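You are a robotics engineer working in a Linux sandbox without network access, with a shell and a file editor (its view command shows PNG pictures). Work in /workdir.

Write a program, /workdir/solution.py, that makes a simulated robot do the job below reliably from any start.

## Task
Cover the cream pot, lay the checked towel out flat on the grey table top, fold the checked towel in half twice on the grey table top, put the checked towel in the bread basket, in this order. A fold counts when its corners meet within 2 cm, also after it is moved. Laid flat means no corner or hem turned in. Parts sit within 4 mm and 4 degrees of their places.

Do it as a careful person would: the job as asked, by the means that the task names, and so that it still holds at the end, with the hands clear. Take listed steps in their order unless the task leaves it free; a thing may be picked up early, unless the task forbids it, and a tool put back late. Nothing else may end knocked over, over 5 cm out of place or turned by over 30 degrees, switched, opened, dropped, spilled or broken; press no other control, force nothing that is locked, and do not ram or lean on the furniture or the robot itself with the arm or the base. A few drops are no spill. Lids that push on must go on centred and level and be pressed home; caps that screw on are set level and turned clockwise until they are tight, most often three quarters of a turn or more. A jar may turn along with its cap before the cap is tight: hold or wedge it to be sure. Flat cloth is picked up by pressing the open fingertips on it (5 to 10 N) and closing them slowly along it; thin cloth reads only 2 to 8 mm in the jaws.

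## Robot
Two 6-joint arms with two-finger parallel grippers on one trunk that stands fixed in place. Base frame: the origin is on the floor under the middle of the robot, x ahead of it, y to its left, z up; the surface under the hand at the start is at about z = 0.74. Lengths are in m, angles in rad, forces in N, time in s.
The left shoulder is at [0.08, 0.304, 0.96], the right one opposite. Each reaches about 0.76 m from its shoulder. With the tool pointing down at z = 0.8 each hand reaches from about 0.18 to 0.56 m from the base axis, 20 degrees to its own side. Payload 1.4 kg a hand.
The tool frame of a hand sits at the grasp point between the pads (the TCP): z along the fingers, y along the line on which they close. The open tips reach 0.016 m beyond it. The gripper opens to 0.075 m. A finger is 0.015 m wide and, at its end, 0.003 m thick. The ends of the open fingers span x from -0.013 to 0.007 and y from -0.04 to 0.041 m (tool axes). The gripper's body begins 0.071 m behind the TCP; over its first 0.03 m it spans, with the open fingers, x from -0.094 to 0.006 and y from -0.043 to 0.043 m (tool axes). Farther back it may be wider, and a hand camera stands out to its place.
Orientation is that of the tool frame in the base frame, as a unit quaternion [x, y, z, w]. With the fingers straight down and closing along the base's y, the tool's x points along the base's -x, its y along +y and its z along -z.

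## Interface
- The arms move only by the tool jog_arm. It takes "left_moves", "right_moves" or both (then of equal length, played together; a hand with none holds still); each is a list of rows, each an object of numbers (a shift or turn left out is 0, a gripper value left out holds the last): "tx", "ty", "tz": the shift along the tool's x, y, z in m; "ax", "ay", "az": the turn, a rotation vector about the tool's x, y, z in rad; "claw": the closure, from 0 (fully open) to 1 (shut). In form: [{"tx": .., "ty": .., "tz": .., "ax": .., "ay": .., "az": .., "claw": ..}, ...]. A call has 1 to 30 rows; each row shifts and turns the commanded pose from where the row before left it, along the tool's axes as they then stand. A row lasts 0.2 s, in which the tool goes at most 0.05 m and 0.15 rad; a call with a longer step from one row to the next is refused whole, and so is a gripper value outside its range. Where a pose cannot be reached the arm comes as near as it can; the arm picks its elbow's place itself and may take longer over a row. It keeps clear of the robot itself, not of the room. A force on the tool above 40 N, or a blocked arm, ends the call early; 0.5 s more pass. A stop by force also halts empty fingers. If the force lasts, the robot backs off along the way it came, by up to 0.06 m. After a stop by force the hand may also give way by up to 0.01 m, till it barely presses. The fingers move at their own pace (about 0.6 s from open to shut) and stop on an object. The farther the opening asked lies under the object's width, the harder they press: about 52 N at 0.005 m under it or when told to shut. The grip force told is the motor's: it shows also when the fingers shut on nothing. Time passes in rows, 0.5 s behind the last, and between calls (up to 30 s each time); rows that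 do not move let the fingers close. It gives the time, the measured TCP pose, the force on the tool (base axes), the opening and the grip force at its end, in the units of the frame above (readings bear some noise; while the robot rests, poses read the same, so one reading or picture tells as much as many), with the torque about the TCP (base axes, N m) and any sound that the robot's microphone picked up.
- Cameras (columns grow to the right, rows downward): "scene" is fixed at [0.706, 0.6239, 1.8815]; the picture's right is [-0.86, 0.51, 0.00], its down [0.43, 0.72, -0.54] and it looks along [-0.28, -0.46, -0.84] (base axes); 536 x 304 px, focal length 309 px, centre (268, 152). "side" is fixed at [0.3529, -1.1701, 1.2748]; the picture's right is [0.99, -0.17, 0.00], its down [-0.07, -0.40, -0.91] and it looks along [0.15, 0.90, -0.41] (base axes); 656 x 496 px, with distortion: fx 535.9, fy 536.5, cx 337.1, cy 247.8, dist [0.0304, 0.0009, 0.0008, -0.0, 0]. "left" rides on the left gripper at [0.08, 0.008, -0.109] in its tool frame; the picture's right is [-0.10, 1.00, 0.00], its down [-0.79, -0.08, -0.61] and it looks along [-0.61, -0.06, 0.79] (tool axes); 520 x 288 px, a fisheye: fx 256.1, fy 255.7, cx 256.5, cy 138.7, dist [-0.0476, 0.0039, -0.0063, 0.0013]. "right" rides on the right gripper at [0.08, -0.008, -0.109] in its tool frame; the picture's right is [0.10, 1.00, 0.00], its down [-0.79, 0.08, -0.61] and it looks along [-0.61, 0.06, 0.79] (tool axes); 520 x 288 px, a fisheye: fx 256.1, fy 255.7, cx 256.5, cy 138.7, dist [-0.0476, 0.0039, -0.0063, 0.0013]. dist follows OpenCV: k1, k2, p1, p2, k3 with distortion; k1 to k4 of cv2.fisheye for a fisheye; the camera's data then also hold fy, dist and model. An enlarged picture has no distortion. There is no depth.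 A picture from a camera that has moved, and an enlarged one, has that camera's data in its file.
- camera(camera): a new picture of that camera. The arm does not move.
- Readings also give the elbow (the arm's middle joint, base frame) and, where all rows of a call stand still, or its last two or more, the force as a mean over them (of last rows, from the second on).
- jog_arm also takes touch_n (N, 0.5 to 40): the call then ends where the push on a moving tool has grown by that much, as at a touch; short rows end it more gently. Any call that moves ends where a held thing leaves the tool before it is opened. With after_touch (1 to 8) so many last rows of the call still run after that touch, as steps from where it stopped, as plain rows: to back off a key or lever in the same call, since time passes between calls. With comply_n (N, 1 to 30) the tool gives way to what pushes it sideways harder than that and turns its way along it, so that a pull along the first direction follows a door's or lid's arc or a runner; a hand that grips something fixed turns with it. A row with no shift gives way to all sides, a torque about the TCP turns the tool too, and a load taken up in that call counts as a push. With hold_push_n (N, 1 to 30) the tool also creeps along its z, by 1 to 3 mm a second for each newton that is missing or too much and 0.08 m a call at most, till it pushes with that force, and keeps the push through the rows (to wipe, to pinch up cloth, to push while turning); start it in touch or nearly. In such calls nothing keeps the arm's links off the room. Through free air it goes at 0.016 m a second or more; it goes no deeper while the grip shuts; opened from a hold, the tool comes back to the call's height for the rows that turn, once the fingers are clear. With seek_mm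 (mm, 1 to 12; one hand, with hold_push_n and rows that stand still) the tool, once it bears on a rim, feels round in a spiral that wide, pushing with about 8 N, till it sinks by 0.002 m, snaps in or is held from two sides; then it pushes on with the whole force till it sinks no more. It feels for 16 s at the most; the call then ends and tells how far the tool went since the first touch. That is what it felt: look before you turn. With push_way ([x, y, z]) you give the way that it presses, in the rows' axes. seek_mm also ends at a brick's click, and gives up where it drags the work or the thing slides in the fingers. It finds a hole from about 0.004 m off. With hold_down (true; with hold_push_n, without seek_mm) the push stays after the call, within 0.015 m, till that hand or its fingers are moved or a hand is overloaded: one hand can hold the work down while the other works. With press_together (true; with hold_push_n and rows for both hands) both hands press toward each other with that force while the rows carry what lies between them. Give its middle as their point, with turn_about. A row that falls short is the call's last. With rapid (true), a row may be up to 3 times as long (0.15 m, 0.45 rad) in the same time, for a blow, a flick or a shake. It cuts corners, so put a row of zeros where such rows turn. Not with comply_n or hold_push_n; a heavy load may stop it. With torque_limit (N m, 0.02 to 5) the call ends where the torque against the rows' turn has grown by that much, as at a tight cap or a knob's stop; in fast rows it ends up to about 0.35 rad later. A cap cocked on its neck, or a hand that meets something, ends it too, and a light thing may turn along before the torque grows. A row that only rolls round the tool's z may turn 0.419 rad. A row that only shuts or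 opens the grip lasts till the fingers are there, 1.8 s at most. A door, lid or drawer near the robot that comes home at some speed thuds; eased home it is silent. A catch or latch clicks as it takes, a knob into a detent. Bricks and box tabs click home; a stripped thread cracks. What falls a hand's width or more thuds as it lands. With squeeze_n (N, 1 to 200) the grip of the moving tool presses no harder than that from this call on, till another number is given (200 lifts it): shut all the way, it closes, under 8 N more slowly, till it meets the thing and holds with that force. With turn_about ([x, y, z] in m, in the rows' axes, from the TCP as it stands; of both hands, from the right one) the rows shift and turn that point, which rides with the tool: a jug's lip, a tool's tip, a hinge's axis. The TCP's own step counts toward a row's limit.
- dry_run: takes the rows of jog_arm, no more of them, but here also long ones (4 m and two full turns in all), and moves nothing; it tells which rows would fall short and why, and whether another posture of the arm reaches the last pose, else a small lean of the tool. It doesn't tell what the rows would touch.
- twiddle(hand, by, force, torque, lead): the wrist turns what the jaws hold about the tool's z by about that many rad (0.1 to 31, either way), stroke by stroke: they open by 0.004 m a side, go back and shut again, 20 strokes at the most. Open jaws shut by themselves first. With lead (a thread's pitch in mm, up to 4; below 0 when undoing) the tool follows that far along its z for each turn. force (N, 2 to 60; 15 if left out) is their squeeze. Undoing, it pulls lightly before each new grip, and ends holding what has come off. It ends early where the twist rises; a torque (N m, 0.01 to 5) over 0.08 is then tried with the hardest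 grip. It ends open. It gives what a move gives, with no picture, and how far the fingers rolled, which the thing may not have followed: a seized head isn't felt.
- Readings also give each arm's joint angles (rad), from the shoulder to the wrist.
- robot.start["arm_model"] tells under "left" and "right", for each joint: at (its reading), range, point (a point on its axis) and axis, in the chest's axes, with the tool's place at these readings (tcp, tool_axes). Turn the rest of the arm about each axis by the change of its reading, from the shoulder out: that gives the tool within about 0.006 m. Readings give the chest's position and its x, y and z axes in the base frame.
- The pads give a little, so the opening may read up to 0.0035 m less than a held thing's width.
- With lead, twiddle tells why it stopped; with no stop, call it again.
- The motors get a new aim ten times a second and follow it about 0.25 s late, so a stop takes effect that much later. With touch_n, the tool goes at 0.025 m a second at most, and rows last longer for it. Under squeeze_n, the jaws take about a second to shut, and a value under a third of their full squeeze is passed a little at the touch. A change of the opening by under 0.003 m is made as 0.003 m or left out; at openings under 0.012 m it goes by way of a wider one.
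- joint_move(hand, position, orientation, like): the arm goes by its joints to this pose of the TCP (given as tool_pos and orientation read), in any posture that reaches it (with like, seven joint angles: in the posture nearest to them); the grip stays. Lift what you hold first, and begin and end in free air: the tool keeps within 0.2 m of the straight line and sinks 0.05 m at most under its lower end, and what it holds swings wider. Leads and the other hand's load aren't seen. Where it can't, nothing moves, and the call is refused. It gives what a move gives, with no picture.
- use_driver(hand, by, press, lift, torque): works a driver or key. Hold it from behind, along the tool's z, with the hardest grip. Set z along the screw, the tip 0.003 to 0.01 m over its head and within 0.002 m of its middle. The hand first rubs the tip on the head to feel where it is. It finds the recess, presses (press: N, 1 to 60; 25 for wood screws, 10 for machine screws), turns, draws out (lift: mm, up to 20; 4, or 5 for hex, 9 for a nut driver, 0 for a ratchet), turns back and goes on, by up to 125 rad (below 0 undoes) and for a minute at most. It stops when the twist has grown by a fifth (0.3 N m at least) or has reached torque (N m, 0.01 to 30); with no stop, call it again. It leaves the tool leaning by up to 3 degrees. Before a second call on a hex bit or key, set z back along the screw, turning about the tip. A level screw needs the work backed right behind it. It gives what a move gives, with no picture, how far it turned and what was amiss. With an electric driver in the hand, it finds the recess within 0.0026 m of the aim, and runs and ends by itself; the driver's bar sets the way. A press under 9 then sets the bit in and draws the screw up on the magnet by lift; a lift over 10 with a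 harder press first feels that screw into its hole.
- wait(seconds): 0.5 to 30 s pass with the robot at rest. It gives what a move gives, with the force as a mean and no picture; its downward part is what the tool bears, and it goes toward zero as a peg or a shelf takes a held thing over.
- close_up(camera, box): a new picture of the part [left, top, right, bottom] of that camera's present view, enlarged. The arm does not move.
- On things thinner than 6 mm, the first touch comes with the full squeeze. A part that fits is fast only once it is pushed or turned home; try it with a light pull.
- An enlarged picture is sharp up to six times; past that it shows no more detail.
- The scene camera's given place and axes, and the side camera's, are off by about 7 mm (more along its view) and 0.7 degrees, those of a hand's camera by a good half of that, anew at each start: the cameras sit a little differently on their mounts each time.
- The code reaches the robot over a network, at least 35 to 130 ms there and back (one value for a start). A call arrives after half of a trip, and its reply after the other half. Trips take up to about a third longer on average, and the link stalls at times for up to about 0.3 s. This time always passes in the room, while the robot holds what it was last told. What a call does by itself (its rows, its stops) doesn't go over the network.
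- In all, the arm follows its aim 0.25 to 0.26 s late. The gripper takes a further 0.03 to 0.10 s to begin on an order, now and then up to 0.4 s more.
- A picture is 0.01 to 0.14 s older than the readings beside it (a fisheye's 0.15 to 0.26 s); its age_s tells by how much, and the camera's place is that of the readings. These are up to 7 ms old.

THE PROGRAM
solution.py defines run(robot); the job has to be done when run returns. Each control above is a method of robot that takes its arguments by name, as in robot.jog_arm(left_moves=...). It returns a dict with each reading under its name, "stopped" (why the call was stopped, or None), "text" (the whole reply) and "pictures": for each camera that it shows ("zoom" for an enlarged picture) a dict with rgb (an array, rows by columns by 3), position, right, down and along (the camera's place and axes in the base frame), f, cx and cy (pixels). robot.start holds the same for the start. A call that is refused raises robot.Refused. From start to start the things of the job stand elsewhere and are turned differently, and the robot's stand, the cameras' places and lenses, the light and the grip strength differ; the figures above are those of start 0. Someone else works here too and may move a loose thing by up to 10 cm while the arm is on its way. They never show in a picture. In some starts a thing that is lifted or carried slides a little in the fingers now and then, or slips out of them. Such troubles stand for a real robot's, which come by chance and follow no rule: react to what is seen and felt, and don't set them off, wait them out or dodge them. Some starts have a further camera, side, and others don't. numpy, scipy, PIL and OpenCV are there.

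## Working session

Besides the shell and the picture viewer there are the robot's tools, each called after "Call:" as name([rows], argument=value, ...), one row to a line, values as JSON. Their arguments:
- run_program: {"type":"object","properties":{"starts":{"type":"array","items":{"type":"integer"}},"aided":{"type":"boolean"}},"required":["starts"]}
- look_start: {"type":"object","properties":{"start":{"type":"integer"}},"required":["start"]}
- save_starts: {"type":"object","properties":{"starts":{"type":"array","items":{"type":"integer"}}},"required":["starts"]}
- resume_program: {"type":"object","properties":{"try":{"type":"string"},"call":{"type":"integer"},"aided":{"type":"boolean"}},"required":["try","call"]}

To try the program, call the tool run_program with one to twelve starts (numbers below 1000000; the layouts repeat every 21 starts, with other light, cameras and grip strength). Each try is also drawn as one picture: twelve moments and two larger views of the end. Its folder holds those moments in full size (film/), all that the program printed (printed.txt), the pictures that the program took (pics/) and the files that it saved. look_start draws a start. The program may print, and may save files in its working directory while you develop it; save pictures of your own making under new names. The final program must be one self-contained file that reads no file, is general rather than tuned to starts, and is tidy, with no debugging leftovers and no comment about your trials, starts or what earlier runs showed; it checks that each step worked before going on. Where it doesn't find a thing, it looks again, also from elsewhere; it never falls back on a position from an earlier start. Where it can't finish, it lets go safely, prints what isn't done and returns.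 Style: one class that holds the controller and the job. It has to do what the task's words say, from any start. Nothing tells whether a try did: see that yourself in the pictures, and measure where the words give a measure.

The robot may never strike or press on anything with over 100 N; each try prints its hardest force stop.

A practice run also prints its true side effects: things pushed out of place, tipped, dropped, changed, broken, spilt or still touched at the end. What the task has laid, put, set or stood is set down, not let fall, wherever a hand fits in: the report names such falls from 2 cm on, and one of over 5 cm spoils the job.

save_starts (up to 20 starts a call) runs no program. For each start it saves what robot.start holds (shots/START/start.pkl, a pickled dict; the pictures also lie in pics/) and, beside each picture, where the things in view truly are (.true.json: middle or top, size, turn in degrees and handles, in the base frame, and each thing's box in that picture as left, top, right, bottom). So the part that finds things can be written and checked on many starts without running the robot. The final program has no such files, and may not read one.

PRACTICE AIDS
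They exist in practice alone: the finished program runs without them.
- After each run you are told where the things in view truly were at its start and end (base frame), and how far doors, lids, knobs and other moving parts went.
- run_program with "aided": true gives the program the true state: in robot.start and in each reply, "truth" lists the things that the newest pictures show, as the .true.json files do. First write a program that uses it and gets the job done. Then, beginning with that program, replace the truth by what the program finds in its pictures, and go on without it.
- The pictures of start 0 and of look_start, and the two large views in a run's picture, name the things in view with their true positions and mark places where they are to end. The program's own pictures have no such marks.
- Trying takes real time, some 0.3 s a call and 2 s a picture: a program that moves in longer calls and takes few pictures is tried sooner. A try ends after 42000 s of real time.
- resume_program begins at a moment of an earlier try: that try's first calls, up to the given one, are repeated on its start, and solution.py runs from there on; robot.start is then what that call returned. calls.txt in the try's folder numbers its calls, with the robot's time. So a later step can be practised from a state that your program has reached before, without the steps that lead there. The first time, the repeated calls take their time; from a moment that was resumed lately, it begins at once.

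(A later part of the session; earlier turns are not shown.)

```bash
cd /workdir; ls; cat build.sh; cat src/00_head.py src/10_motion.py src/20_camera.py
```

```text
__pycache__
build.sh
dev.py
mont.py
pics
runs
shots
solution.py
src
src_010
src_013
src_015
src_016
src_023
src_024
src_028
src_old
start0
tmp
v.sh
#!/bin/bash
cd /workdir; cat src/[0-9]*.py src/devtail.py "$@" > solution.py; python3 -m py_compile solution.py; date
"""Cover the cream pot, lay the towel out flat, fold it twice and put it in the bread basket.

A place of a hand is six numbers: x, y, z of its fingertips, the heading (the way its camera
faces, seen from above) and the lean of the fingers toward that heading and to the left of it.
"""
import contextlib
import itertools
from types import SimpleNamespace

import cv2
import numpy as np
from scipy import ndimage
from scipy.optimize import least_squares
from scipy.spatial.transform import Rotation

HANDS = ("left", "right")
OTHER = {"left": "right", "right": "left"}
SIDE = {"left": 1.0, "right": -1.0}
UP = np.array([0.0, 0.0, 1.0])
STEPS = ("cover the pot", "lay the towel flat", "fold it twice", "put it in the basket")
SETBACKS = (RuntimeError, ValueError, IndexError)

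# The robot.
SHOULDER = {"left": np.array([0.06, 0.3, 0.96]), "right": np.array([0.06, -0.3, 0.96])}
SHOULDER_OUT, UPPER_ARM, FOREARM, FOREARM_BEND, WRIST = 0.02, 0.264, 0.2522, 0.2402, 0.074
WRIST_TO_TCP = np.array([0.044, 0.0, 0.1663])
JOINT_LOW = np.array([-2.4, -1.4, 0.78, -1.42, -1.4, -1.95])
JOINT_HIGH = np.array([2.4, 1.95, 2.95, 1.42, 1.4, 1.95])
POINTING_DOWN = np.diag([-1.0, 1.0, -1.0])
FULL_OPENING = 0.075
FINGERTIP = np.array([0.003, 0.0, 0.016])
BULGES = np.array([[0.085, 0.0, -0.16], [0.085, 0.0, -0.11], [0.0, 0.06, -0.055], [0.0, -0.06, -0.055], [-0.044, 0.0, -0.24],
                   [-0.094, 0.03, -0.071], [-0.094, -0.03, -0.071]])
UNDERSIDE = np.array([[x, y, z] for x, z in ((-0.094, -0.071), (-0.06, -0.065), (-0.03, -0.025), (0.0, -0.071), (0.1, -0.11))
                      for y in (-0.04, 0.0, 0.04)])
TRUNK_FRONT, TRUNK_TOP = 0.19, 0.93
WIDE_BOX = [90, 0, 430, 200]
FINGER_PEAKS = np.array([[0.0055, -0.0397, 0.016], [0.0055, 0.0397, 0.016]])

# The things.
TABLE_Z = 0.74
TOWEL_LONG, TOWEL_SHORT, CHECK = 0.47, 0.33, 0.0394
INSET = 0.021
HEAP_HANG, CORNER_HANG, HEM_HANG, DIAGONAL_HANG, LANE = 0.41, 0.555, 0.3, 0.22, -0.17
LEAST_SPAN, HEM_SPAN, MOST_SPAN = 0.37, 0.445, 0.48
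BASKET_HALF, BASKET_TOP = np.array([0.1525, 0.1175]), 0.785
TABLE_HALF, BOARD_HALF = np.array([0.345, 0.595]), np.array([0.047, 0.095])
SIGNS = np.array([[1, 1], [1, -1], [-1, -1], [-1, 1]])

# The pot and its lid: rings of (radius, height) from where the two meet. A pose is x, y, z and two tilts.
POT = ((0.0365, -0.05), (0.037, -0.002), (0.036, 0.0))
LID = ((0.029, -0.007), (0.037, 0.0005), (0.0368, 0.0025), (0.011, 0.027), (0.0085, 0.03))
LID_ON_POT = POT[:1] + LID[1:]
LID_IN_HAND = ((0.011, 0.03), (0.0305, -0.007), *LID[1:3])
POT_RIM, KNOB = 0.803, 0.023

# The map of the table: a grid of points in the base frame.
CELL = 0.002
GRID = np.stack(np.meshgrid(np.arange(0, 1, CELL), np.arange(-1, 1, CELL), indexing="ij"), -1)


def turn(vector):
    """Rotation matrix of a rotation vector."""
    return cv2.Rodrigues(np.asarray(vector, float))[0]


def turn_between(first, second):
    """Rotation vector, in the axes of the first orientation, that leads to the second."""
    return Rotation.from_matrix(first.T @ second).as_rotvec()


def norm(vectors):
    return np.linalg.norm(vectors, axis=-1)


def unit(vectors):
    return vectors / (norm(vectors)[..., None] + 1e-12)


def bearing(vector):
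    return np.arctan2(vector[1], vector[0])


def way(angle):
    return np.array([np.cos(angle), np.sin(angle)])


def wrap(angle):
    return (angle + np.pi) % (2 * np.pi) - np.pi


def at_height(points, z):
    points = np.asarray(points, float)[..., :2]
    return np.concatenate([points, np.full(points.shape[:-1] + (1,), z)], -1)


def across(vector):
    return np.array([-vector[1], vector[0]])


def place_at(point, height, heading, lean=0.0, cant=0.0):
    """The place at some height over a point of the table."""
    return np.r_[point[:2], TABLE_Z + height, heading, lean, cant]


def shifted(place, step=(0, 0), rise=0.0):
    return place + np.r_[step, rise, 0, 0, 0]


def axes_at(place):
    return turn(place[3] * UP) @ turn([place[5], -place[4], 0]) @ POINTING_DOWN


def round_body(shape, pose):
    """Points on the rings of a round thing."""
    ring = way(np.linspace(0, 2 * np.pi, 48, endpoint=False)).T
    return pose[:3] + np.array([at_height(radius * ring, z) for radius, z in shape]) @ turn([*pose[3:], 0]).T


def silhouette(view, points):
    """The pixels of a view that a convex thing with these points covers."""
    pixels = project(view, points).reshape(-1, 2).clip(-3000, 3000).astype(np.int32)
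    return cv2.fillConvexPoly(np.zeros(view["rgb"].shape[:2], np.uint8), cv2.convexHull(pixels), 1) > 0


def disc(radius):
    """A round window on the map."""
    return cv2.getStructuringElement(cv2.MORPH_ELLIPSE, (2 * round(radius / CELL) + 1,) * 2)


def on_map(values, points):
    return ndimage.map_coordinates(values, np.moveaxis((points - GRID[0, 0]) / CELL, -1, 0), order=0)


def tool_pose(hand, joints):
    """Forward kinematics: position and axes of the tool."""
    swing, shoulder, elbow, pitch, sideways, roll = joints
    slopes = np.array([shoulder, shoulder + elbow - FOREARM_BEND, shoulder + elbow + pitch])
    links = np.array([UPPER_ARM, FOREARM, WRIST])
    plane = turn(swing * UP)
    axes = plane @ turn([0, slopes[2], 0]) @ turn([-sideways, 0, 0]) @ turn(roll * UP)
    wrist = plane @ [SHOULDER_OUT + links @ np.sin(slopes), 0, links @ np.cos(slopes)]
    return SHOULDER[hand] + wrist + axes @ WRIST_TO_TCP, axes


def joint_angles(hand, position, axes):
    """Inverse kinematics; beyond its reach the arm comes out straight."""
    wrist = position - axes @ WRIST_TO_TCP - SHOULDER[hand]
    swing = bearing(wrist)
    local = turn(-swing * UP) @ axes
    slope = np.arctan2(local[0, 2], local[2, 2]) % (2 * np.pi)
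    unrolled = np.array([np.cos(slope), 0, -np.sin(slope)]) @ local
    out = np.hypot(*wrist[:2]) - SHOULDER_OUT - WRIST * np.sin(slope)
    high = wrist[2] - WRIST * np.cos(slope)
    bend = np.arccos(np.clip((out**2 + high**2 - UPPER_ARM**2 - FOREARM**2) / (2 * UPPER_ARM * FOREARM), -1, 1))
    shoulder = np.arctan2(out, high) - np.arctan2(FOREARM * np.sin(bend), UPPER_ARM + FOREARM * np.cos(bend))
    elbow = bend + FOREARM_BEND
    return np.array([swing, shoulder, elbow, slope - shoulder - elbow,
                     np.arcsin(np.clip(local[1, 2], -1, 1)), -bearing(unrolled)])


def project(view, points):
    """Pixels at which points of the room appear in a view; points behind it land far outside."""
    x, y, z = np.moveaxis((np.asarray(points, float) - view["position"]) @ view["axes"], -1, 0)
    if view.get("model") == "fisheye":
        radius = np.hypot(x, y) + 1e-9
        angle = np.minimum(np.arctan2(radius, z), 1.4)
        scale = angle * np.polyval([*view["dist"][::-1], 1], angle**2) / radius
    else:
        scale = 1 / np.maximum(z, 1e-3)
    return np.stack([view["cx"] + view["f"] * x * scale, view["cy"] + view.get("fy", view["f"]) * y * scale], -1) - 0.5


def sight_lines(view, pixels):
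    """Unit directions, in the camera's axes, in which pixels look."""
    flat = (np.asarray(pixels, float) + 0.5 - [view["cx"], view["cy"]]) / [view["f"], view.get("fy", view["f"])]
    radius = norm(flat)[..., None]
    angle = np.arctan(radius)
    if view.get("model") == "fisheye":
        for _ in range(8):
            angle = radius / np.polyval([*view["dist"][::-1], 1], angle**2)
    return np.concatenate([unit(flat) * np.sin(angle), np.cos(angle)], -1)


class TowelJob:
    """The controller of both arms and the job that it does with them."""

    def __init__(self, robot):
        self.robot = robot
        self.state, self.done = robot.start, 0
        self.joint_error = {hand: np.zeros(6) for hand in HANDS}
        self.base_error = {hand: np.zeros(3) for hand in HANDS}
        self.aimed = {hand: self.reading(hand) for hand in HANDS}
        self.place = {hand: np.r_[position + axes @ FINGERTIP, bearing(-axes[:, 0]), 0, 0]
                      for hand, (position, axes) in self.aimed.items()}
        self.table_middle, self.table_turn, self.centre = None, 0.0, 0.0
        self.pot = self.lid = self.basket = self.basket_edge = self.board_edge = None
        self.told_mount, self.mount, self.backward = {}, {}, {}
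        for hand, (position, axes) in self.aimed.items():
            picture = robot.start["pictures"][hand]
            self.told_mount[hand] = self.mount[hand] = (
                (picture["position"] - position) @ axes,
                axes.T @ np.c_[picture["right"], picture["down"], picture["along"]])

    def reading(self, hand):
        return (np.array(self.state[hand + "_tool_pos"]),
                Rotation.from_quat(self.state[hand + "_orientation"]).as_matrix())

    def opening(self, hand):
        return self.state[hand + "_grip_width"]

    def corrected(self, hand, position, axes, sign=1):
        """The true pose for a reading of the tool or, with sign -1, the reading for a true pose."""
        shift = self.base_error[hand]
        joints = joint_angles(hand, position - shift * (sign < 0), axes)
        moved, axes = tool_pose(hand, joints + sign * self.joint_error[hand])
        return position + moved - tool_pose(hand, joints)[0] + sign * shift, axes

    def pose(self, hand):
        return self.corrected(hand, *self.reading(hand))

    def fingertips(self, hand):
        position, axes = self.pose(hand)
        return position + axes @ FINGERTIP

    def in_reach(self, hand, point, axes):
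        """Whether the fingertips can be at a point with the joints in range and the hand clear of things."""
        position = point - axes @ FINGERTIP - self.base_error[hand]
        joints = joint_angles(hand, position, axes) - self.joint_error[hand]
        bulges = position + BULGES @ axes.T
        underside = np.maximum(point, [-9, -9, TABLE_Z]) + (UNDERSIDE - FINGERTIP) @ axes.T
        return bool((joints > JOINT_LOW).all() and (joints < JOINT_HIGH).all()
                    and (bulges[:, 0] + np.maximum(bulges[:, 2] - TRUNK_TOP, 0) > TRUNK_FRONT).all()
                    and (underside[:, 2] > self.skyline(underside)).all())

    def skyline(self, points):
        """How high the covered pot and the basket's rim stand at some points, with a margin."""
        heights = np.zeros(len(points))
        if self.pot is not None and self.covered():
            heights = np.interp(norm(points[:, :2] - self.pot[:2]), [0.025, 0.05, 0.07], [0.845, 0.822, 0.7])
        if self.basket is not None:
            heights = np.maximum(heights, (abs(self.off_basket(points)) < 0.02) * (BASKET_TOP + 0.005))
        return heights

    def off_basket(self, points):
        """How far points lie outside the basket's rim, seen from above."""
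        along = way(self.basket[2])
        return (abs((points[..., :2] - self.basket[:2]) @ np.c_[along, across(along)]) - BASKET_HALF).max(-1)

    def orientation(self, hand, place, slack=2.0):
        """The tool's axes at a place, tilted by up to slack outward or toward the trunk as the reach needs."""
        axes = axes_at(place)
        outward = np.r_[way(bearing(place[:2] - SHOULDER[hand][:2]) - np.pi / 2), 0]
        for extra in np.arange(0, slack + 0.01, 0.025):
            for tilted in (turn(outward * extra) @ axes, turn([0, min(extra, 0.8), 0]) @ axes):
                if self.in_reach(hand, place[:3], tilted):
                    return tilted
        return None

    def tilt_needed(self, hand, place):
        axes = self.orientation(hand, place)
        return np.inf if axes is None else np.arccos(np.clip(-axes[2, 2], -1, 1))

    def command(self, hand, place):
        """The reading of the tool that puts the hand at a place or, too near the trunk, a little ahead of it."""
        for ahead in np.arange(6) * 0.01:
            axes = self.orientation(hand, shifted(place, (ahead, 0)))
            if axes is not None:
                return self.corrected(hand, place[:3] + [ahead, 0, 0] - axes @ FINGERTIP, axes, -1)
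        raise RuntimeError(f"the {hand} hand cannot reach {place[:3].round(2)}")

    def move(self, routes, pace=0.048, claw=None, rest=0, **options):
        """Take one or both hands, in step, along lists of places."""
        routes = {hand: np.vstack([self.place[hand], route]) for hand, route in routes.items()}
        legs = np.diff(list(routes.values()), axis=1)
        counts = np.maximum(norm(legs[..., :3]) / pace, norm(legs[..., 3:]) / max(0.135, 2.8 * pace)).max(0).astype(int) + 1
        marks = np.concatenate([leg + np.arange(1, count + 1) / count for leg, count in enumerate(counts)])
        paths = {}
        for hand, route in routes.items():
            places = np.array([np.interp(marks, range(len(route)), column) for column in route.T]).T
            paths[hand] = [self.command(hand, place) for place in places]
            paths[hand] += paths[hand][-1:] * rest
        for hand, route in routes.items():
            self.place[hand] = route[-1].copy()
        self.follow(paths, claw, **options)

    def follow(self, paths, claw=None, **options):
        """Send poses, in terms of the readings, as rows; claw is one closure or one for each pose."""
        count = len(next(iter(paths.values())))
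        claws = [None] * count if claw is None else np.broadcast_to(claw, count)
        rows, stride = {hand: [] for hand in paths}, 3 if options.get("rapid") else 1
        for index in range(count):
            steps = {hand: (path[index][0] - self.aimed[hand][0], turn_between(self.aimed[hand][1], path[index][1]))
                     for hand, path in paths.items()}
            parts = int(max(max(norm(shift) / 0.0498, norm(spin) / 0.148) for shift, spin in steps.values()) / stride) + 1
            for hand, (shift, spin) in steps.items():
                for part in range(parts):
                    step = np.r_[shift @ self.aimed[hand][1] @ turn(spin * part / parts), spin] / parts
                    row = dict(zip(("tx", "ty", "tz", "ax", "ay", "az"), step.round(6).tolist()))
                    rows[hand].append(row if claws[index] is None else {**row, "claw": float(claws[index])})
                self.aimed[hand] = paths[hand][index]
        for first in range(0, len(rows[hand]), 30):
            self.state = self.robot.jog_arm(**{hand + "_moves": rows[hand][first:first + 30] for hand in rows}, **options)
            if self.state["stopped"] or "out of reach" in self.state["text"]:
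                for hand in paths:
                    self.take_stock(hand)
                raise RuntimeError(f"a move fell short ({self.state['stopped'] or 'out of reach'})")
        for hand in paths:
            if self.place[hand][2] > TABLE_Z:
                self.track(hand)

    def take_stock(self, hand):
        """Start anew from where a hand has come to rest."""
        axes = self.pose(hand)[1]
        outward = bearing(self.fingertips(hand)[:2] - SHOULDER[hand][:2])
        heading = outward + wrap(bearing(axes[:, 1]) - np.pi / 2 - outward)
        self.aimed[hand] = self.reading(hand)
        self.place[hand] = np.r_[self.fingertips(hand), heading, np.arctan2(axes[:2, 2] @ way(heading), -axes[2, 2]), 0]

    def track(self, hand):
        """Draw the believed command toward the reading: sag and pressing set the two apart unseen."""
        position, axes = self.reading(hand)
        shift, spin = self.aimed[hand][0] - position, turn_between(axes, self.aimed[hand][1])
        self.aimed[hand] = (position + np.clip(0.8 * shift, -0.005, 0.005), axes @ turn(np.clip(0.8 * spin, -0.02, 0.02)))

    def settle(self, hands, within=0.002, tries=3):
        """Make up for the joints' friction till the hands are at their places."""
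        for _ in range(tries):
            paths = {}
            for hand in hands:
                wanted, (position, axes) = self.command(hand, self.place[hand]), self.reading(hand)
                if norm(wanted[0] - position) > within:
                    paths[hand] = [(self.aimed[hand][0] + wanted[0] - position,
                                    wanted[1] @ axes.T @ self.aimed[hand][1])] * 2
            if not paths:
                return
            self.follow(paths)

    def nudge(self, steps, pace=0.012, **options):
        """Shift hands by a step each in short rows, keeping what settling has made up."""
        shares = np.linspace(0, 1, int(max(map(norm, steps.values())) / pace) + 2)[1:]
        paths = {}
        for hand, step in steps.items():
            position, axes = self.aimed[hand]
            self.place[hand][:3] += step
            paths[hand] = [(position + share * step, axes) for share in shares]
        self.follow(paths, **options)

    def lift(self, hands, height, **options):
        self.move({hand: [shifted(self.place[hand], rise=height)] for hand in hands}, **options)

    def grip(self, hands, width, **options):
        self.follow({hand: [self.aimed[hand]] for hand in hands}, 1 - width / FULL_OPENING, **options)

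    def spot(self, ahead, aside):
        """A point on the table, measured from its middle away from the robot and to the left."""
        return self.table_middle + ahead * way(self.table_turn) + aside * across(way(self.table_turn))

    def on_table(self, points):
        """The reverse of spot."""
        return (points[..., :2] - self.table_middle) @ np.c_[way(self.table_turn), across(way(self.table_turn))]

    def abreast(self, x):
        """How far ahead of the table's middle a point lies that is x ahead of the robot."""
        return self.on_table(np.array([x, 0.0]))[0]

    def station(self, hand, ahead, aside, height, heading=None, lean=0.0):
        """A place over the table. The hand faces away from its shoulder or, as far as the wrist rolls, a given way."""
        point = self.spot(ahead, aside)
        outward = bearing(point - SHOULDER[hand][:2])
        roll = 0 if heading is None else np.clip(self.table_turn + heading - outward, -1.65, 1.65)
        return place_at(point, height, outward + roll, lean)

    def park(self, hand):
        """Take an empty hand up and out of the other's way."""
        aside = place_at([0.3, 0.42 * SIDE[hand]], 0.28, 0.3 * SIDE[hand], 0.2)
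        if norm(self.place[hand] - aside) > 0.001:
            self.move({hand: [self.raised(hand), aside]}, claw=0)

    def raised(self, hand):
        """The place over a hand at which it is clear of everything on the table."""
        return shifted(self.place[hand], rise=max(TABLE_Z + 0.13 - self.place[hand][2], 0))

    # ------------------------------------------------------------------ cameras and their calibration

    def view_of(self, camera, picture):
        """A picture with its camera's pose, corrected if the camera rides on a hand."""
        view = dict(picture, camera=camera, axes=np.c_[picture["right"], picture["down"], picture["along"]])
        if camera in HANDS:
            offset, tilt = self.told_mount[camera]
            axes = Rotation.from_matrix(view["axes"] @ tilt.T).as_matrix()
            view.update(reading=(view["position"] - axes @ offset, axes), opening=self.opening(camera))
            self.locate(view)
        return view

    def locate(self, view):
        position, axes = view["tool"] = self.corrected(view["camera"], *view["reading"])
        offset, tilt = self.mount[view["camera"]]
        view.update(position=position + axes @ offset, axes=axes @ tilt)

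    def look(self, camera, box=None):
        if box is None:
            return self.view_of(camera, self.robot.camera(camera=camera)["pictures"][camera])
        return self.view_of(camera, self.robot.close_up(camera=camera, box=box)["pictures"]["zoom"])

    def look_at(self, hand, point, radius):
        """A hand's enlarged picture of what lies within a radius of a point."""
        view = dict(self.robot.start["pictures"][hand], camera=hand, reading=self.reading(hand))
        self.locate(view)
        size = np.array(view["rgb"].shape[1::-1])
        middle, half = np.clip(project(view, point[:3]), 0, size), radius * view["f"] / norm(point[:3] - view["position"])
        return self.look(hand, np.clip([middle - half, middle + half], 0, size).astype(int).ravel().tolist())

    def regard(self, hand, point, distance, swing=0.0):
        """Point the fingers at something from a distance, so that the camera sees it clear of them."""
        for lean in np.arange(0, 1, 0.05):
            place = np.r_[point[:3], bearing(point[:2] - SHOULDER[hand][:2]) + swing, lean, 0]
            place[:3] -= distance * axes_at(place)[:, 2]
            if self.orientation(hand, place, 0.1) is not None:
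                break
        self.move({hand: [self.raised(hand), place]}, claw=0, rest=2)

    @staticmethod
    def gripper_in(views):
        """What stays dark in all of a hand's views: its own gripper and the rim of the lens."""
        light = np.percentile([view["rgb"].max(2) for view in views], 80, axis=0)
        return light < 0.62 * np.median(light[:90, 130:390])

    @staticmethod
    def finger_peaks(gripper):
        """The two pixels at which the open fingers end."""
        labels = ndimage.label(gripper)[0]
        rows, columns = np.nonzero(labels[:200, 120:400] == np.bincount(labels[gripper]).argmax())
        peaks = []
        for half in (columns < 140, columns >= 140):
            top = half & (rows <= rows[half].min() + 1)
            peaks.append([120 + columns[top].mean(), rows[half].min() - 0.5])
        return np.array(peaks)

    @staticmethod
    def matches(views, grippers):
        """Rows of two views' numbers and their sight lines to one and the same feature."""
        sift = cv2.SIFT_create(900, contrastThreshold=0.015)
        features = []
        for view in views:
            grey = cv2.resize(cv2.cvtColor(view["rgb"], cv2.COLOR_RGB2GRAY), None, fx=2, fy=2, interpolation=cv2.INTER_CUBIC)
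            free = ~ndimage.binary_dilation(grippers[view["camera"]], iterations=5)
            points, marks = sift.detectAndCompute(grey, cv2.resize(free.astype(np.uint8), None, fx=2, fy=2))
            pixels = (np.array([point.pt for point in points]) - 0.75) / 2
            features.append((sight_lines(view, pixels), np.sqrt(marks / marks.sum(1, keepdims=True))))
        rows = []
        for first, second in itertools.combinations(range(len(views)), 2):
            (lines, marks), (other_lines, other_marks) = features[first], features[second]
            unlike = 1 - marks @ other_marks.T
            best, two = unlike.argmin(1), np.partition(unlike, 1, axis=1)
            sure = np.flatnonzero((two[:, 0] < 0.52 * two[:, 1]) & (unlike.argmin(0)[best] == np.arange(len(best))))
            if len(sure) >= 8:
                rows += [np.r_[first, second, lines[k], other_lines[best[k]]] for k in sure[::len(sure) // 60 + 1]]
        return np.array(rows).reshape(-1, 8)

    def calibrate(self, views):
        """Fit the joints' zero errors and the cameras' mounts so that sight lines to a feature meet.

        Returns the number of features that agree in the end.
        """
        own = {hand: [view for view in views if view["camera"] == hand] for hand in HANDS}
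        grippers = {hand: self.gripper_in(own[hand]) for hand in HANDS}
        peaks = {hand: self.finger_peaks(grippers[hand]) for hand in HANDS}
        pairs = self.matches(views, grippers)
        first, second = pairs[:, :2].astype(int).T
        spread = np.r_[0.005, 0.01, 0.01, 0.05, 0.05, 0.05, [0.02] * 3, [0.003] * 3, [0.005] * 3]

        def misses(guess):
            for hand, errors in zip(HANDS, guess.reshape(2, -1) * spread):
                self.joint_error[hand], self.base_error[hand] = errors[:6], errors[6:9]
                self.mount[hand] = self.told_mount[hand][0] + errors[9:12], self.told_mount[hand][1] @ turn(errors[12:])
            for view in views:
                self.locate(view)
            places, axes = (np.array([view[key] for view in views]) for key in ("position", "axes"))
            one = np.einsum("nij,nj->ni", axes[first], pairs[:, 2:5])
            two = np.einsum("nij,nj->ni", axes[second], pairs[:, 5:8])
            base = unit(places[second] - places[first])
            across = np.cross(base, one)
            return (across * two).sum(1) / np.hypot(norm(across), norm(np.cross(base, two))) * views[0]["f"]

        def cost(guess, scale):
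            miss = misses(guess)
            terms = [0.6 * np.sign(miss) * np.sqrt(np.log1p((miss / scale)**2)), guess]
            for hand in HANDS:
                view = own[hand][0]
                seen = project(view, view["tool"][0] + FINGER_PEAKS @ view["tool"][1].T) - peaks[hand]
                drift = np.mean([view["tool"][0] - view["reading"][0] for view in own[hand]], 0)
                terms += [3 * np.tanh(seen.ravel() / 6) * 2, drift / 0.002]
            return np.concatenate(terms)

        guess = np.zeros(2 * len(spread))
        for scale in (8, 2, 0.6):
            guess = least_squares(cost, guess, args=(scale,), max_nfev=7).x
        return int((abs(misses(guess)) < 1).sum())

    def survey(self):
        """Look over the table from several postures with both hands, calibrate on these views and find the things."""
        views = []
        for rise in (0, 0.04, 0.08):
            for x, y, z, heading, lean in ((0.33, 0.3, 1.03, 1.2, 0), (0.3, 0.3, 1.06, -0.2, 0.25), (0.43, 0.17, 1.07, -0.5, 0.6),
                                           (0.43, 0.14, 0.93, 0.1, 0.3), (0.41, 0.33, 0.93, -0.7, 0.3), (0.29, 0.22, 0.94, -0.3, 0.35),
                                           (0.33, 0.22, 0.99, 0.1, 0), (0.35, 0.24, 1.02, -1.4, 0)):
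                self.move({hand: [[x, (y + rise) * SIDE[hand], z + rise / 2, heading * SIDE[hand], lean, 0]] for hand in HANDS}, claw=0, rest=2)
                views += [self.look(hand) for hand in HANDS]
            agreeing = self.calibrate(views[-32:])
            self.note("calibrated", agreeing)
            shown = views[-16:] + [self.look("scene")]
            self.pot, self.lid = self.blue_things(views[-16:])
            if agreeing > 150 and self.find_table(shown) and self.find_basket(shown) and self.lid is not None:
                self.find_board(shown)
                self.centre = np.clip(self.on_table(np.array([0.4, 0.0]))[1], 0.26, 0.345)
                return
        raise RuntimeError("the table, the basket or the pot is not to be seen")
```

```bash
cd /workdir; cat src/25_things.py src/30_sight.py
```

```text
    # ------------------------------------------------------------------ finding the table, the basket, the pot and its lid

    @staticmethod
    def blueness(view):
        logs = np.log(cv2.GaussianBlur(view["rgb"].astype(np.float32), (0, 0), 0.8) + 6)
        return logs[..., 2] - logs[..., 0]

    def blue_in(self, view, margin):
        """The pixels that are bluer than the grey things by a margin."""
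        blue = self.blueness(view)
        lit = view["rgb"][..., 2] > 0.42 * np.median(view["rgb"][..., 2][abs(blue - 0.1) < 0.25])
        return lit & (blue > np.median(blue[abs(blue - 0.1) < 0.25]) + margin)

    def mapped(self, view, values, height):
        """A picture's values laid on the map at some height, and where the picture shows the map at all."""
        pixels = project(view, at_height(GRID, height)).astype(np.float32)
        seen = cv2.remap(1 - self.hidden(view), pixels, None, cv2.INTER_NEAREST) > 0
        return cv2.remap(values.astype(np.float32), pixels, None, cv2.INTER_LINEAR, borderMode=cv2.BORDER_REPLICATE), seen

    def find_rectangle(self, views, height, half, belongs, guess, reach):
        """Middle and turn of a rectangle, and how well it shows.

        belongs tells, from 0 to 1, which points are of it, given their blueness and lightness beside the table's.
        """
        votes, weights = 0, 0.2
        for view in views:
            blue, seen = self.mapped(view, self.blueness(view), height)
            light = self.mapped(view, np.log(view["rgb"].mean(2) + 6), height)[0]
            bare = seen & (norm(GRID - [0.5, 0.05]) < 0.2) & (abs(blue - 0.15) < 0.35)
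            if bare.sum() > 500:
                weight = seen * (0.3 / norm(at_height(GRID, height) - view["position"]))
                vote = belongs(blue - np.median(blue[bare]), light - np.median(light[bare]))
                # What stands high enlarges a thing in some views, so a vote against counts more.
                weight *= 2 - 1.5 * vote
                votes, weights = votes + weight * (2 * vote - 1), weights + weight
        sides = np.repeat(1j**np.arange(4), 24)
        outline = sides * (1 + 1j * np.tile(np.linspace(-0.85, 0.85, 24), 4))
        outline = outline.real * half[0] + 1j * outline.imag * half[1]
        best, lever = np.array(guess, float), np.array([1, 1, 1 / max(half)])
        for step in (0.02, 0.005, 0.001):
            blurred = ndimage.gaussian_filter(votes / weights, (0.4 * step + 0.002) / CELL)
            poses = best + np.array(list(itertools.product(*(np.arange(-far, far + 1e-6, size) for far, size in zip(reach, step * lever)))))
            scores = 0
            for sign in (1, -1):
                points = poses[:, :1] + 1j * poses[:, 1:2] + np.exp(1j * poses[:, 2:]) * (outline - sign * (step + 0.004) * sides)
                scores += sign * on_map(blurred, np.stack([points.real, points.imag], -1)).mean(1) / 2
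            best, reach = poses[scores.argmax()], 1.2 * step * lever
        return best, scores.max()

    def find_table(self, views):
        pose, shown = self.find_rectangle(views, TABLE_Z, TABLE_HALF, lambda blue, light: np.exp(-(blue / 0.11)**2 - (light / 0.9)**4), [0.6, 0, 0], [0.2, 0.5, 1])
        self.table_middle, self.table_turn = pose[:2], pose[2]
        self.note("table", pose, round(shown, 2))
        return shown > 0.1

    def find_wooden(self, views, height, half, guess, reach):
        """A wooden rectangle's pose, its corners on the table, and whether it shows."""
        pose, shown = self.find_rectangle(views, height, half, lambda blue, _: np.clip(-2 * blue - 0.3, 0, 1), np.r_[guess, self.table_turn], reach)
        return pose, self.on_table(pose[:2] + (SIGNS * half) @ np.array([way(pose[2]), across(way(pose[2]))])), shown > 0.15

    def find_basket(self, views):
        pose, corners, shows = self.find_wooden(views, BASKET_TOP, BASKET_HALF, self.spot(-0.05, 0), [0.25, 0.5, 0.8])
        self.note("basket", pose, shows)
        if shows:
            self.basket, self.basket_edge = pose, corners[:, 1].max()
        return shows

    def find_board(self, views):
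        pose, corners, shows = self.find_wooden(views, TABLE_Z + 0.006, BOARD_HALF, self.pot[:2], [0.06, 0.1, 0.45])
        self.board_edge = corners[:, 0].min() if shows else self.on_table(self.pot)[0] - 0.05
        self.note("board", pose, self.board_edge, shows)

    def agreed(self, views, masks, height, radius):
        """How well the views agree, for each point of the map, that a disc at some height lies within their masks."""
        maps = [self.mapped(view, mask, height) for view, mask in zip(views, masks)]
        share = sum(values * seen for values, seen in maps) / np.maximum(sum(seen for _, seen in maps), 2)
        return cv2.filter2D(share**2, -1, disc(radius) / disc(radius).sum())

    def blue_things(self, views):
        """Rough poses of the pot and of its lid, from where all views agree on solid blue or on cream within blue."""
        blues = [self.blue_in(view, 0.35) for view in views]
        solids = [blue.astype(np.uint8) for blue in blues]
        for solid in solids:
            for contour in cv2.findContours(solid, cv2.RETR_EXTERNAL, cv2.CHAIN_APPROX_SIMPLE)[0]:
                cv2.fillConvexPoly(solid, cv2.convexHull(contour), 1)
        low, high = (self.agreed(views, solids, height, 0.028) for height in (TABLE_Z + 0.017, POT_RIM - 0.012))
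        cream = low * self.agreed(views, [solid & ~blue for solid, blue in zip(solids, blues)], POT_RIM - 0.008, 0.016)
        is_open = cream.max() > 0.15
        best = np.unravel_index((low * high + 3 * is_open * cream).argmax(), low.shape)
        pot = np.r_[GRID[best], POT_RIM, 0, 0]
        if high[best] < 0.15:
            return None, None
        if not is_open:
            return pot, pot.copy()
        others = [solid & ~silhouette(view, round_body(POT, pot)) for view, solid in zip(views, solids)]
        low = self.agreed(views, others, TABLE_Z + 0.017, 0.028) * (norm(GRID - pot[:2]) > 0.06)
        self.note("blue", pot[:2], GRID.reshape(-1, 2)[low.argmax()], np.array([high[best], cream.max(), low.max()]))
        return pot, np.r_[GRID.reshape(-1, 2)[low.argmax()], TABLE_Z + 0.013, 0, 0] if low.max() > 0.3 else None

    def fit_round(self, views, shape, guess, tilting, rising=0.01, cover=None):
        """Fit a round blue thing to its outlines. Returns its pose and the share of the outlines that fits.

        The first ring shows badly, so an outline counts only where another ring is outermost.
        tilting and rising tell how unsure the guess is; cover holds the points of a thing in front.
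        """
        ways = way(np.linspace(0, 2 * np.pi, 48, endpoint=False))
        spread = np.r_[0.02, 0.02, rising, tilting, tilting, [0.002 * (len(views) > 1)] * 3 * len(views)]
        scales = [view["f"] / norm(view["position"] - guess[:3]) for view in views]
        covers = [self.hidden(view) > 0 if cover is None else ndimage.binary_dilation(silhouette(view, cover), iterations=6) for view in views]
        masks = []
        for view, covered in zip(views, covers):
            patches = ndimage.label(ndimage.binary_opening(self.blue_in(view, 0.27) & ~covered, iterations=2))[0]
            inside = patches[silhouette(view, round_body(shape, guess))]
            masks.append((patches > 0) & np.isin(patches, np.flatnonzero(np.bincount(inside) > 0.03 * len(inside))))

        def bodies(errors):
            return round_body(shape, guess + (errors * spread)[:5]) + (errors * spread)[5:].reshape(-1, 1, 1, 3)

        def misses(errors):
            return np.concatenate([((project(view, body) @ ways).max((0, 1)) - bound)[usable] / scale
                                   for view, body, scale, (bound, usable) in zip(views, bodies(errors), scales, bounds)])

        def cost(errors, margin):
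            miss = misses(errors)
            return np.r_[np.sign(miss) * np.sqrt(np.log1p((6 * miss / margin)**2)), errors]

        errors = np.zeros(len(spread))
        for margin in (0.015, 0.012, 0.008, 0.005, 0.003):
            bounds = []
            for view, mask, covered, body, scale in zip(views, masks, covers, bodies(errors), scales):
                blot = np.argwhere(mask & (ndimage.distance_transform_edt(~silhouette(view, body)) < margin * scale))[:, ::-1]
                if len(blot) < 100:
                    return guess, 0.0
                pixels = project(view, body).reshape(-1, 2)
                outermost = (pixels @ ways).argmax(0)
                in_sight = ndimage.map_coordinates(ndimage.binary_erosion(~covered, iterations=3), pixels[outermost].T[::-1], order=0)
                bounds.append(((blot @ ways).max(0) + 0.5, in_sight & (outermost >= body.shape[1])))
            errors = least_squares(cost, errors, args=(margin,), max_nfev=15).x
        return guess + (errors * spread)[:5], (abs(misses(errors)) < 0.0012).sum() / max(len(misses(errors)), 14 * len(views))

    # ------------------------------------------------------------------ seeing the towel

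    def hidden(self, view, for_cloth=False):
        """The pixels of a hand's view that show its own gripper or, when looking for cloth, the pot."""
        height, width = view["rgb"].shape[:2]
        if view["camera"] not in HANDS:
            return np.zeros((height, width), np.uint8)
        position, axes = view["tool"]
        lines = sight_lines(view, np.stack(np.meshgrid(np.arange(width), np.arange(height)), -1)) @ view["axes"].T @ axes
        lens = (view["position"] - position) @ axes
        hits = lens + lines * (FINGERTIP[2] - lens[2]) / np.maximum(lines[..., 2:], 0.01)
        back, aside = 0.01 - hits[..., 0], abs(hits[..., 1]) - view["opening"] / 2
        mask = ((back > 0) & (aside > -0.004 - 0.1 * back) & (aside < 0.009 + 1.25 * back) | (back > 0.09)).astype(np.uint8)
        if for_cloth and (self.pot[:3] - view["position"]) @ view["axes"][:, 2] > 0.06:
            mask |= silhouette(view, round_body(((0.046, -0.06), (0.046, 0.01), (0.02, 0.04)), self.pot))
        return mask

    def from_above(self, views):
        """A map of the table's log colours, less those of its bare top, and where they were seen."""
        points = at_height(GRID, TABLE_Z)
        inside = (abs(self.on_table(GRID)) < TABLE_HALF + 0.03).all(-1)
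        colours, nearest = np.zeros(points.shape, np.float32), np.full(inside.shape, 0.8)
        for view in views:
            pixels = project(view, points).astype(np.float32)
            logs = np.log(cv2.GaussianBlur(view["rgb"].astype(np.float32), (0, 0), 1.2) + 6)
            logs = cv2.remap(logs, pixels, None, cv2.INTER_LINEAR, borderMode=cv2.BORDER_REPLICATE)
            seen = inside & (cv2.remap(1 - self.hidden(view, True), pixels, None, cv2.INTER_NEAREST) > 0)
            seen &= logs.max(-1) > np.median(logs[seen]) - 0.9
            blue = logs[..., 2] - logs[..., 0]
            change = cv2.blur(abs(blue - cv2.blur(blue, (15, 15))), (9, 9))
            bare = seen & (change <= np.percentile(change[seen], 15))
            distance = norm(points - view["position"])
            better = seen & (distance < nearest)
            colours[better], nearest[better] = logs[better] - np.median(logs[bare], axis=0), distance[better]
        return colours, nearest < 0.8

    def towel_in(self, views):
        """The towel's outline on the map, with its area, its corners and the lie of its checks."""
        colours, seen = self.from_above(views)
        tint, blue = colours @ [0.75, -2, 1.25], colours @ [-1, 0, 1]
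        stripes = cv2.morphologyEx(((tint > 0.05) & (blue > 0.02)).astype(np.uint8), cv2.MORPH_OPEN, disc(0.002))
        white = (blue < -0.04) & (blue > -0.3) & (colours[..., 0] > -0.1) & (cv2.dilate(stripes, disc(0.016)) > 0)
        white &= (abs(self.on_table(GRID)) < TABLE_HALF - 0.004).all(-1)
        mask = cv2.morphologyEx(stripes, cv2.MORPH_CLOSE, disc(0.014)) | white
        mask = cv2.morphologyEx(cv2.morphologyEx(mask, cv2.MORPH_CLOSE, disc(0.004)), cv2.MORPH_OPEN, disc(0.002))
        labels = ndimage.label(ndimage.binary_fill_holes(mask))[0]
        votes = np.bincount(labels[(blue > 0.3) & (labels > 0)], minlength=1)
        if votes.max() < 40:
            raise RuntimeError("the towel is not in view")
        mask = labels == votes.argmax()
        along, both, aside = (ndimage.gaussian_filter(np.clip(tint, -0.1, 0.3), 2.5, order) for order in ((2, 0), (1, 1), (0, 2)))
        bend = (along - aside + 2j * both) * mask
        weave = ndimage.gaussian_filter(bend**2, 6) / (ndimage.gaussian_filter(abs(bend)**2, 6) + 1e-7)
        towel = SimpleNamespace(mask=mask, seen=seen, colours=colours, weave=weave, points=GRID[mask],
                                area=mask.sum() * CELL**2 / (TOWEL_LONG * TOWEL_SHORT))
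        towel.corners = self.corners_of(towel)
        return towel

    def corners_of(self, towel):
        """The points of an outline, each with its tip, the way into the cloth and how like a hemmed corner it is."""
        window = disc(0.03).astype(np.float32)
        share = cv2.filter2D((towel.mask | ~towel.seen).astype(np.float32), -1, window / window.sum())
        share = np.where(towel.mask & ~ndimage.binary_erosion(towel.mask), share, 1)
        corners = []
        for index in np.argwhere((share < 0.39) & (share == ndimage.minimum_filter(share, 21))):
            tip = GRID[tuple(index)]
            inward = unit(towel.points[norm(towel.points - tip) < 0.04].mean(0) - tip)
            weave = on_map(towel.weave, tip + np.outer([0.025, 0.04, 0.055], inward)).mean()
            likeness = -(weave * np.exp(-4j * bearing(inward))).real - 10 * max(abs(share[tuple(index)] - 0.26) - 0.02, 0)
            free = self.off_basket(tip) > 0.025 and (abs(self.on_table(tip + 0.02 * inward)) < TABLE_HALF).all()
            if free and all(norm(corner.tip - tip) > 0.02 for corner in corners):
                corners.append(SimpleNamespace(tip=tip, inward=inward, likeness=likeness))
        return corners

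    def overlook(self, aside=None):
        """Look across the working part of the table, each hand from its own side."""
        aside, views = self.centre if aside is None else aside, []
        limits = self.on_table(np.array([[0.4, -0.46], [0.4, 0.48]]))[:, 1]
        for lean in (-0.05, 0.33):
            self.move({hand: [self.raised(hand), self.station(hand, -0.19, np.clip(aside + 0.22 * SIDE[hand], *limits), 0.3, -1.4 * SIDE[hand], lean)]
                       for hand in HANDS}, claw=0, rest=2)
            views += [self.look(hand, WIDE_BOX) for hand in HANDS]
        return self.towel_in(views)

    def view_down(self, hand, point, distance=0.2):
        """A hand's wide picture of the table round a point."""
        self.regard(hand, at_height(point, TABLE_Z), distance)
        return self.look(hand, WIDE_BOX)

    def find_towel(self):
        """Look for the towel on the working part of the table and, failing that, in the basket and farther out."""
        with contextlib.suppress(RuntimeError):
            return self.overlook()
        views = []
        for hand, point in (("right", self.basket), ("right", self.spot(0, 0)), ("left", self.spot(0.05, 0.35))):
            self.park(OTHER[hand])
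            views.append(self.view_down(hand, point, 0.25))
        return self.towel_in(views)

    @staticmethod
    def outermost(towel, points, direction):
        """The one of some points of the towel that lies farthest in a direction, taken as a corner."""
        tip = points[(points @ direction).argmax()]
        return SimpleNamespace(tip=tip, inward=unit(towel.points[norm(towel.points - tip) < 0.04].mean(0) - tip), likeness=0)

    def same_corner(self, towel, corner):
        """A corner as a new look at the towel shows it."""
        found = [seen for seen in towel.corners if norm(seen.tip - corner.tip) < 0.05]
        if found:
            return min(found, key=lambda seen: norm(seen.tip - corner.tip))
        near = towel.points[norm(towel.points - corner.tip) < 0.08]
        if len(near) < 200:
            raise RuntimeError("the corner is not where it was")
        return self.outermost(towel, near, -corner.inward)

    @staticmethod
    def rectangle_of(towel):
        """The corners of the rectangle round the towel, and how far the cloth stays off each."""
        box = cv2.boxPoints(cv2.minAreaRect(towel.points.astype(np.float32))).astype(float)
        return box, np.array([norm(towel.points - corner).min() for corner in box])
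```

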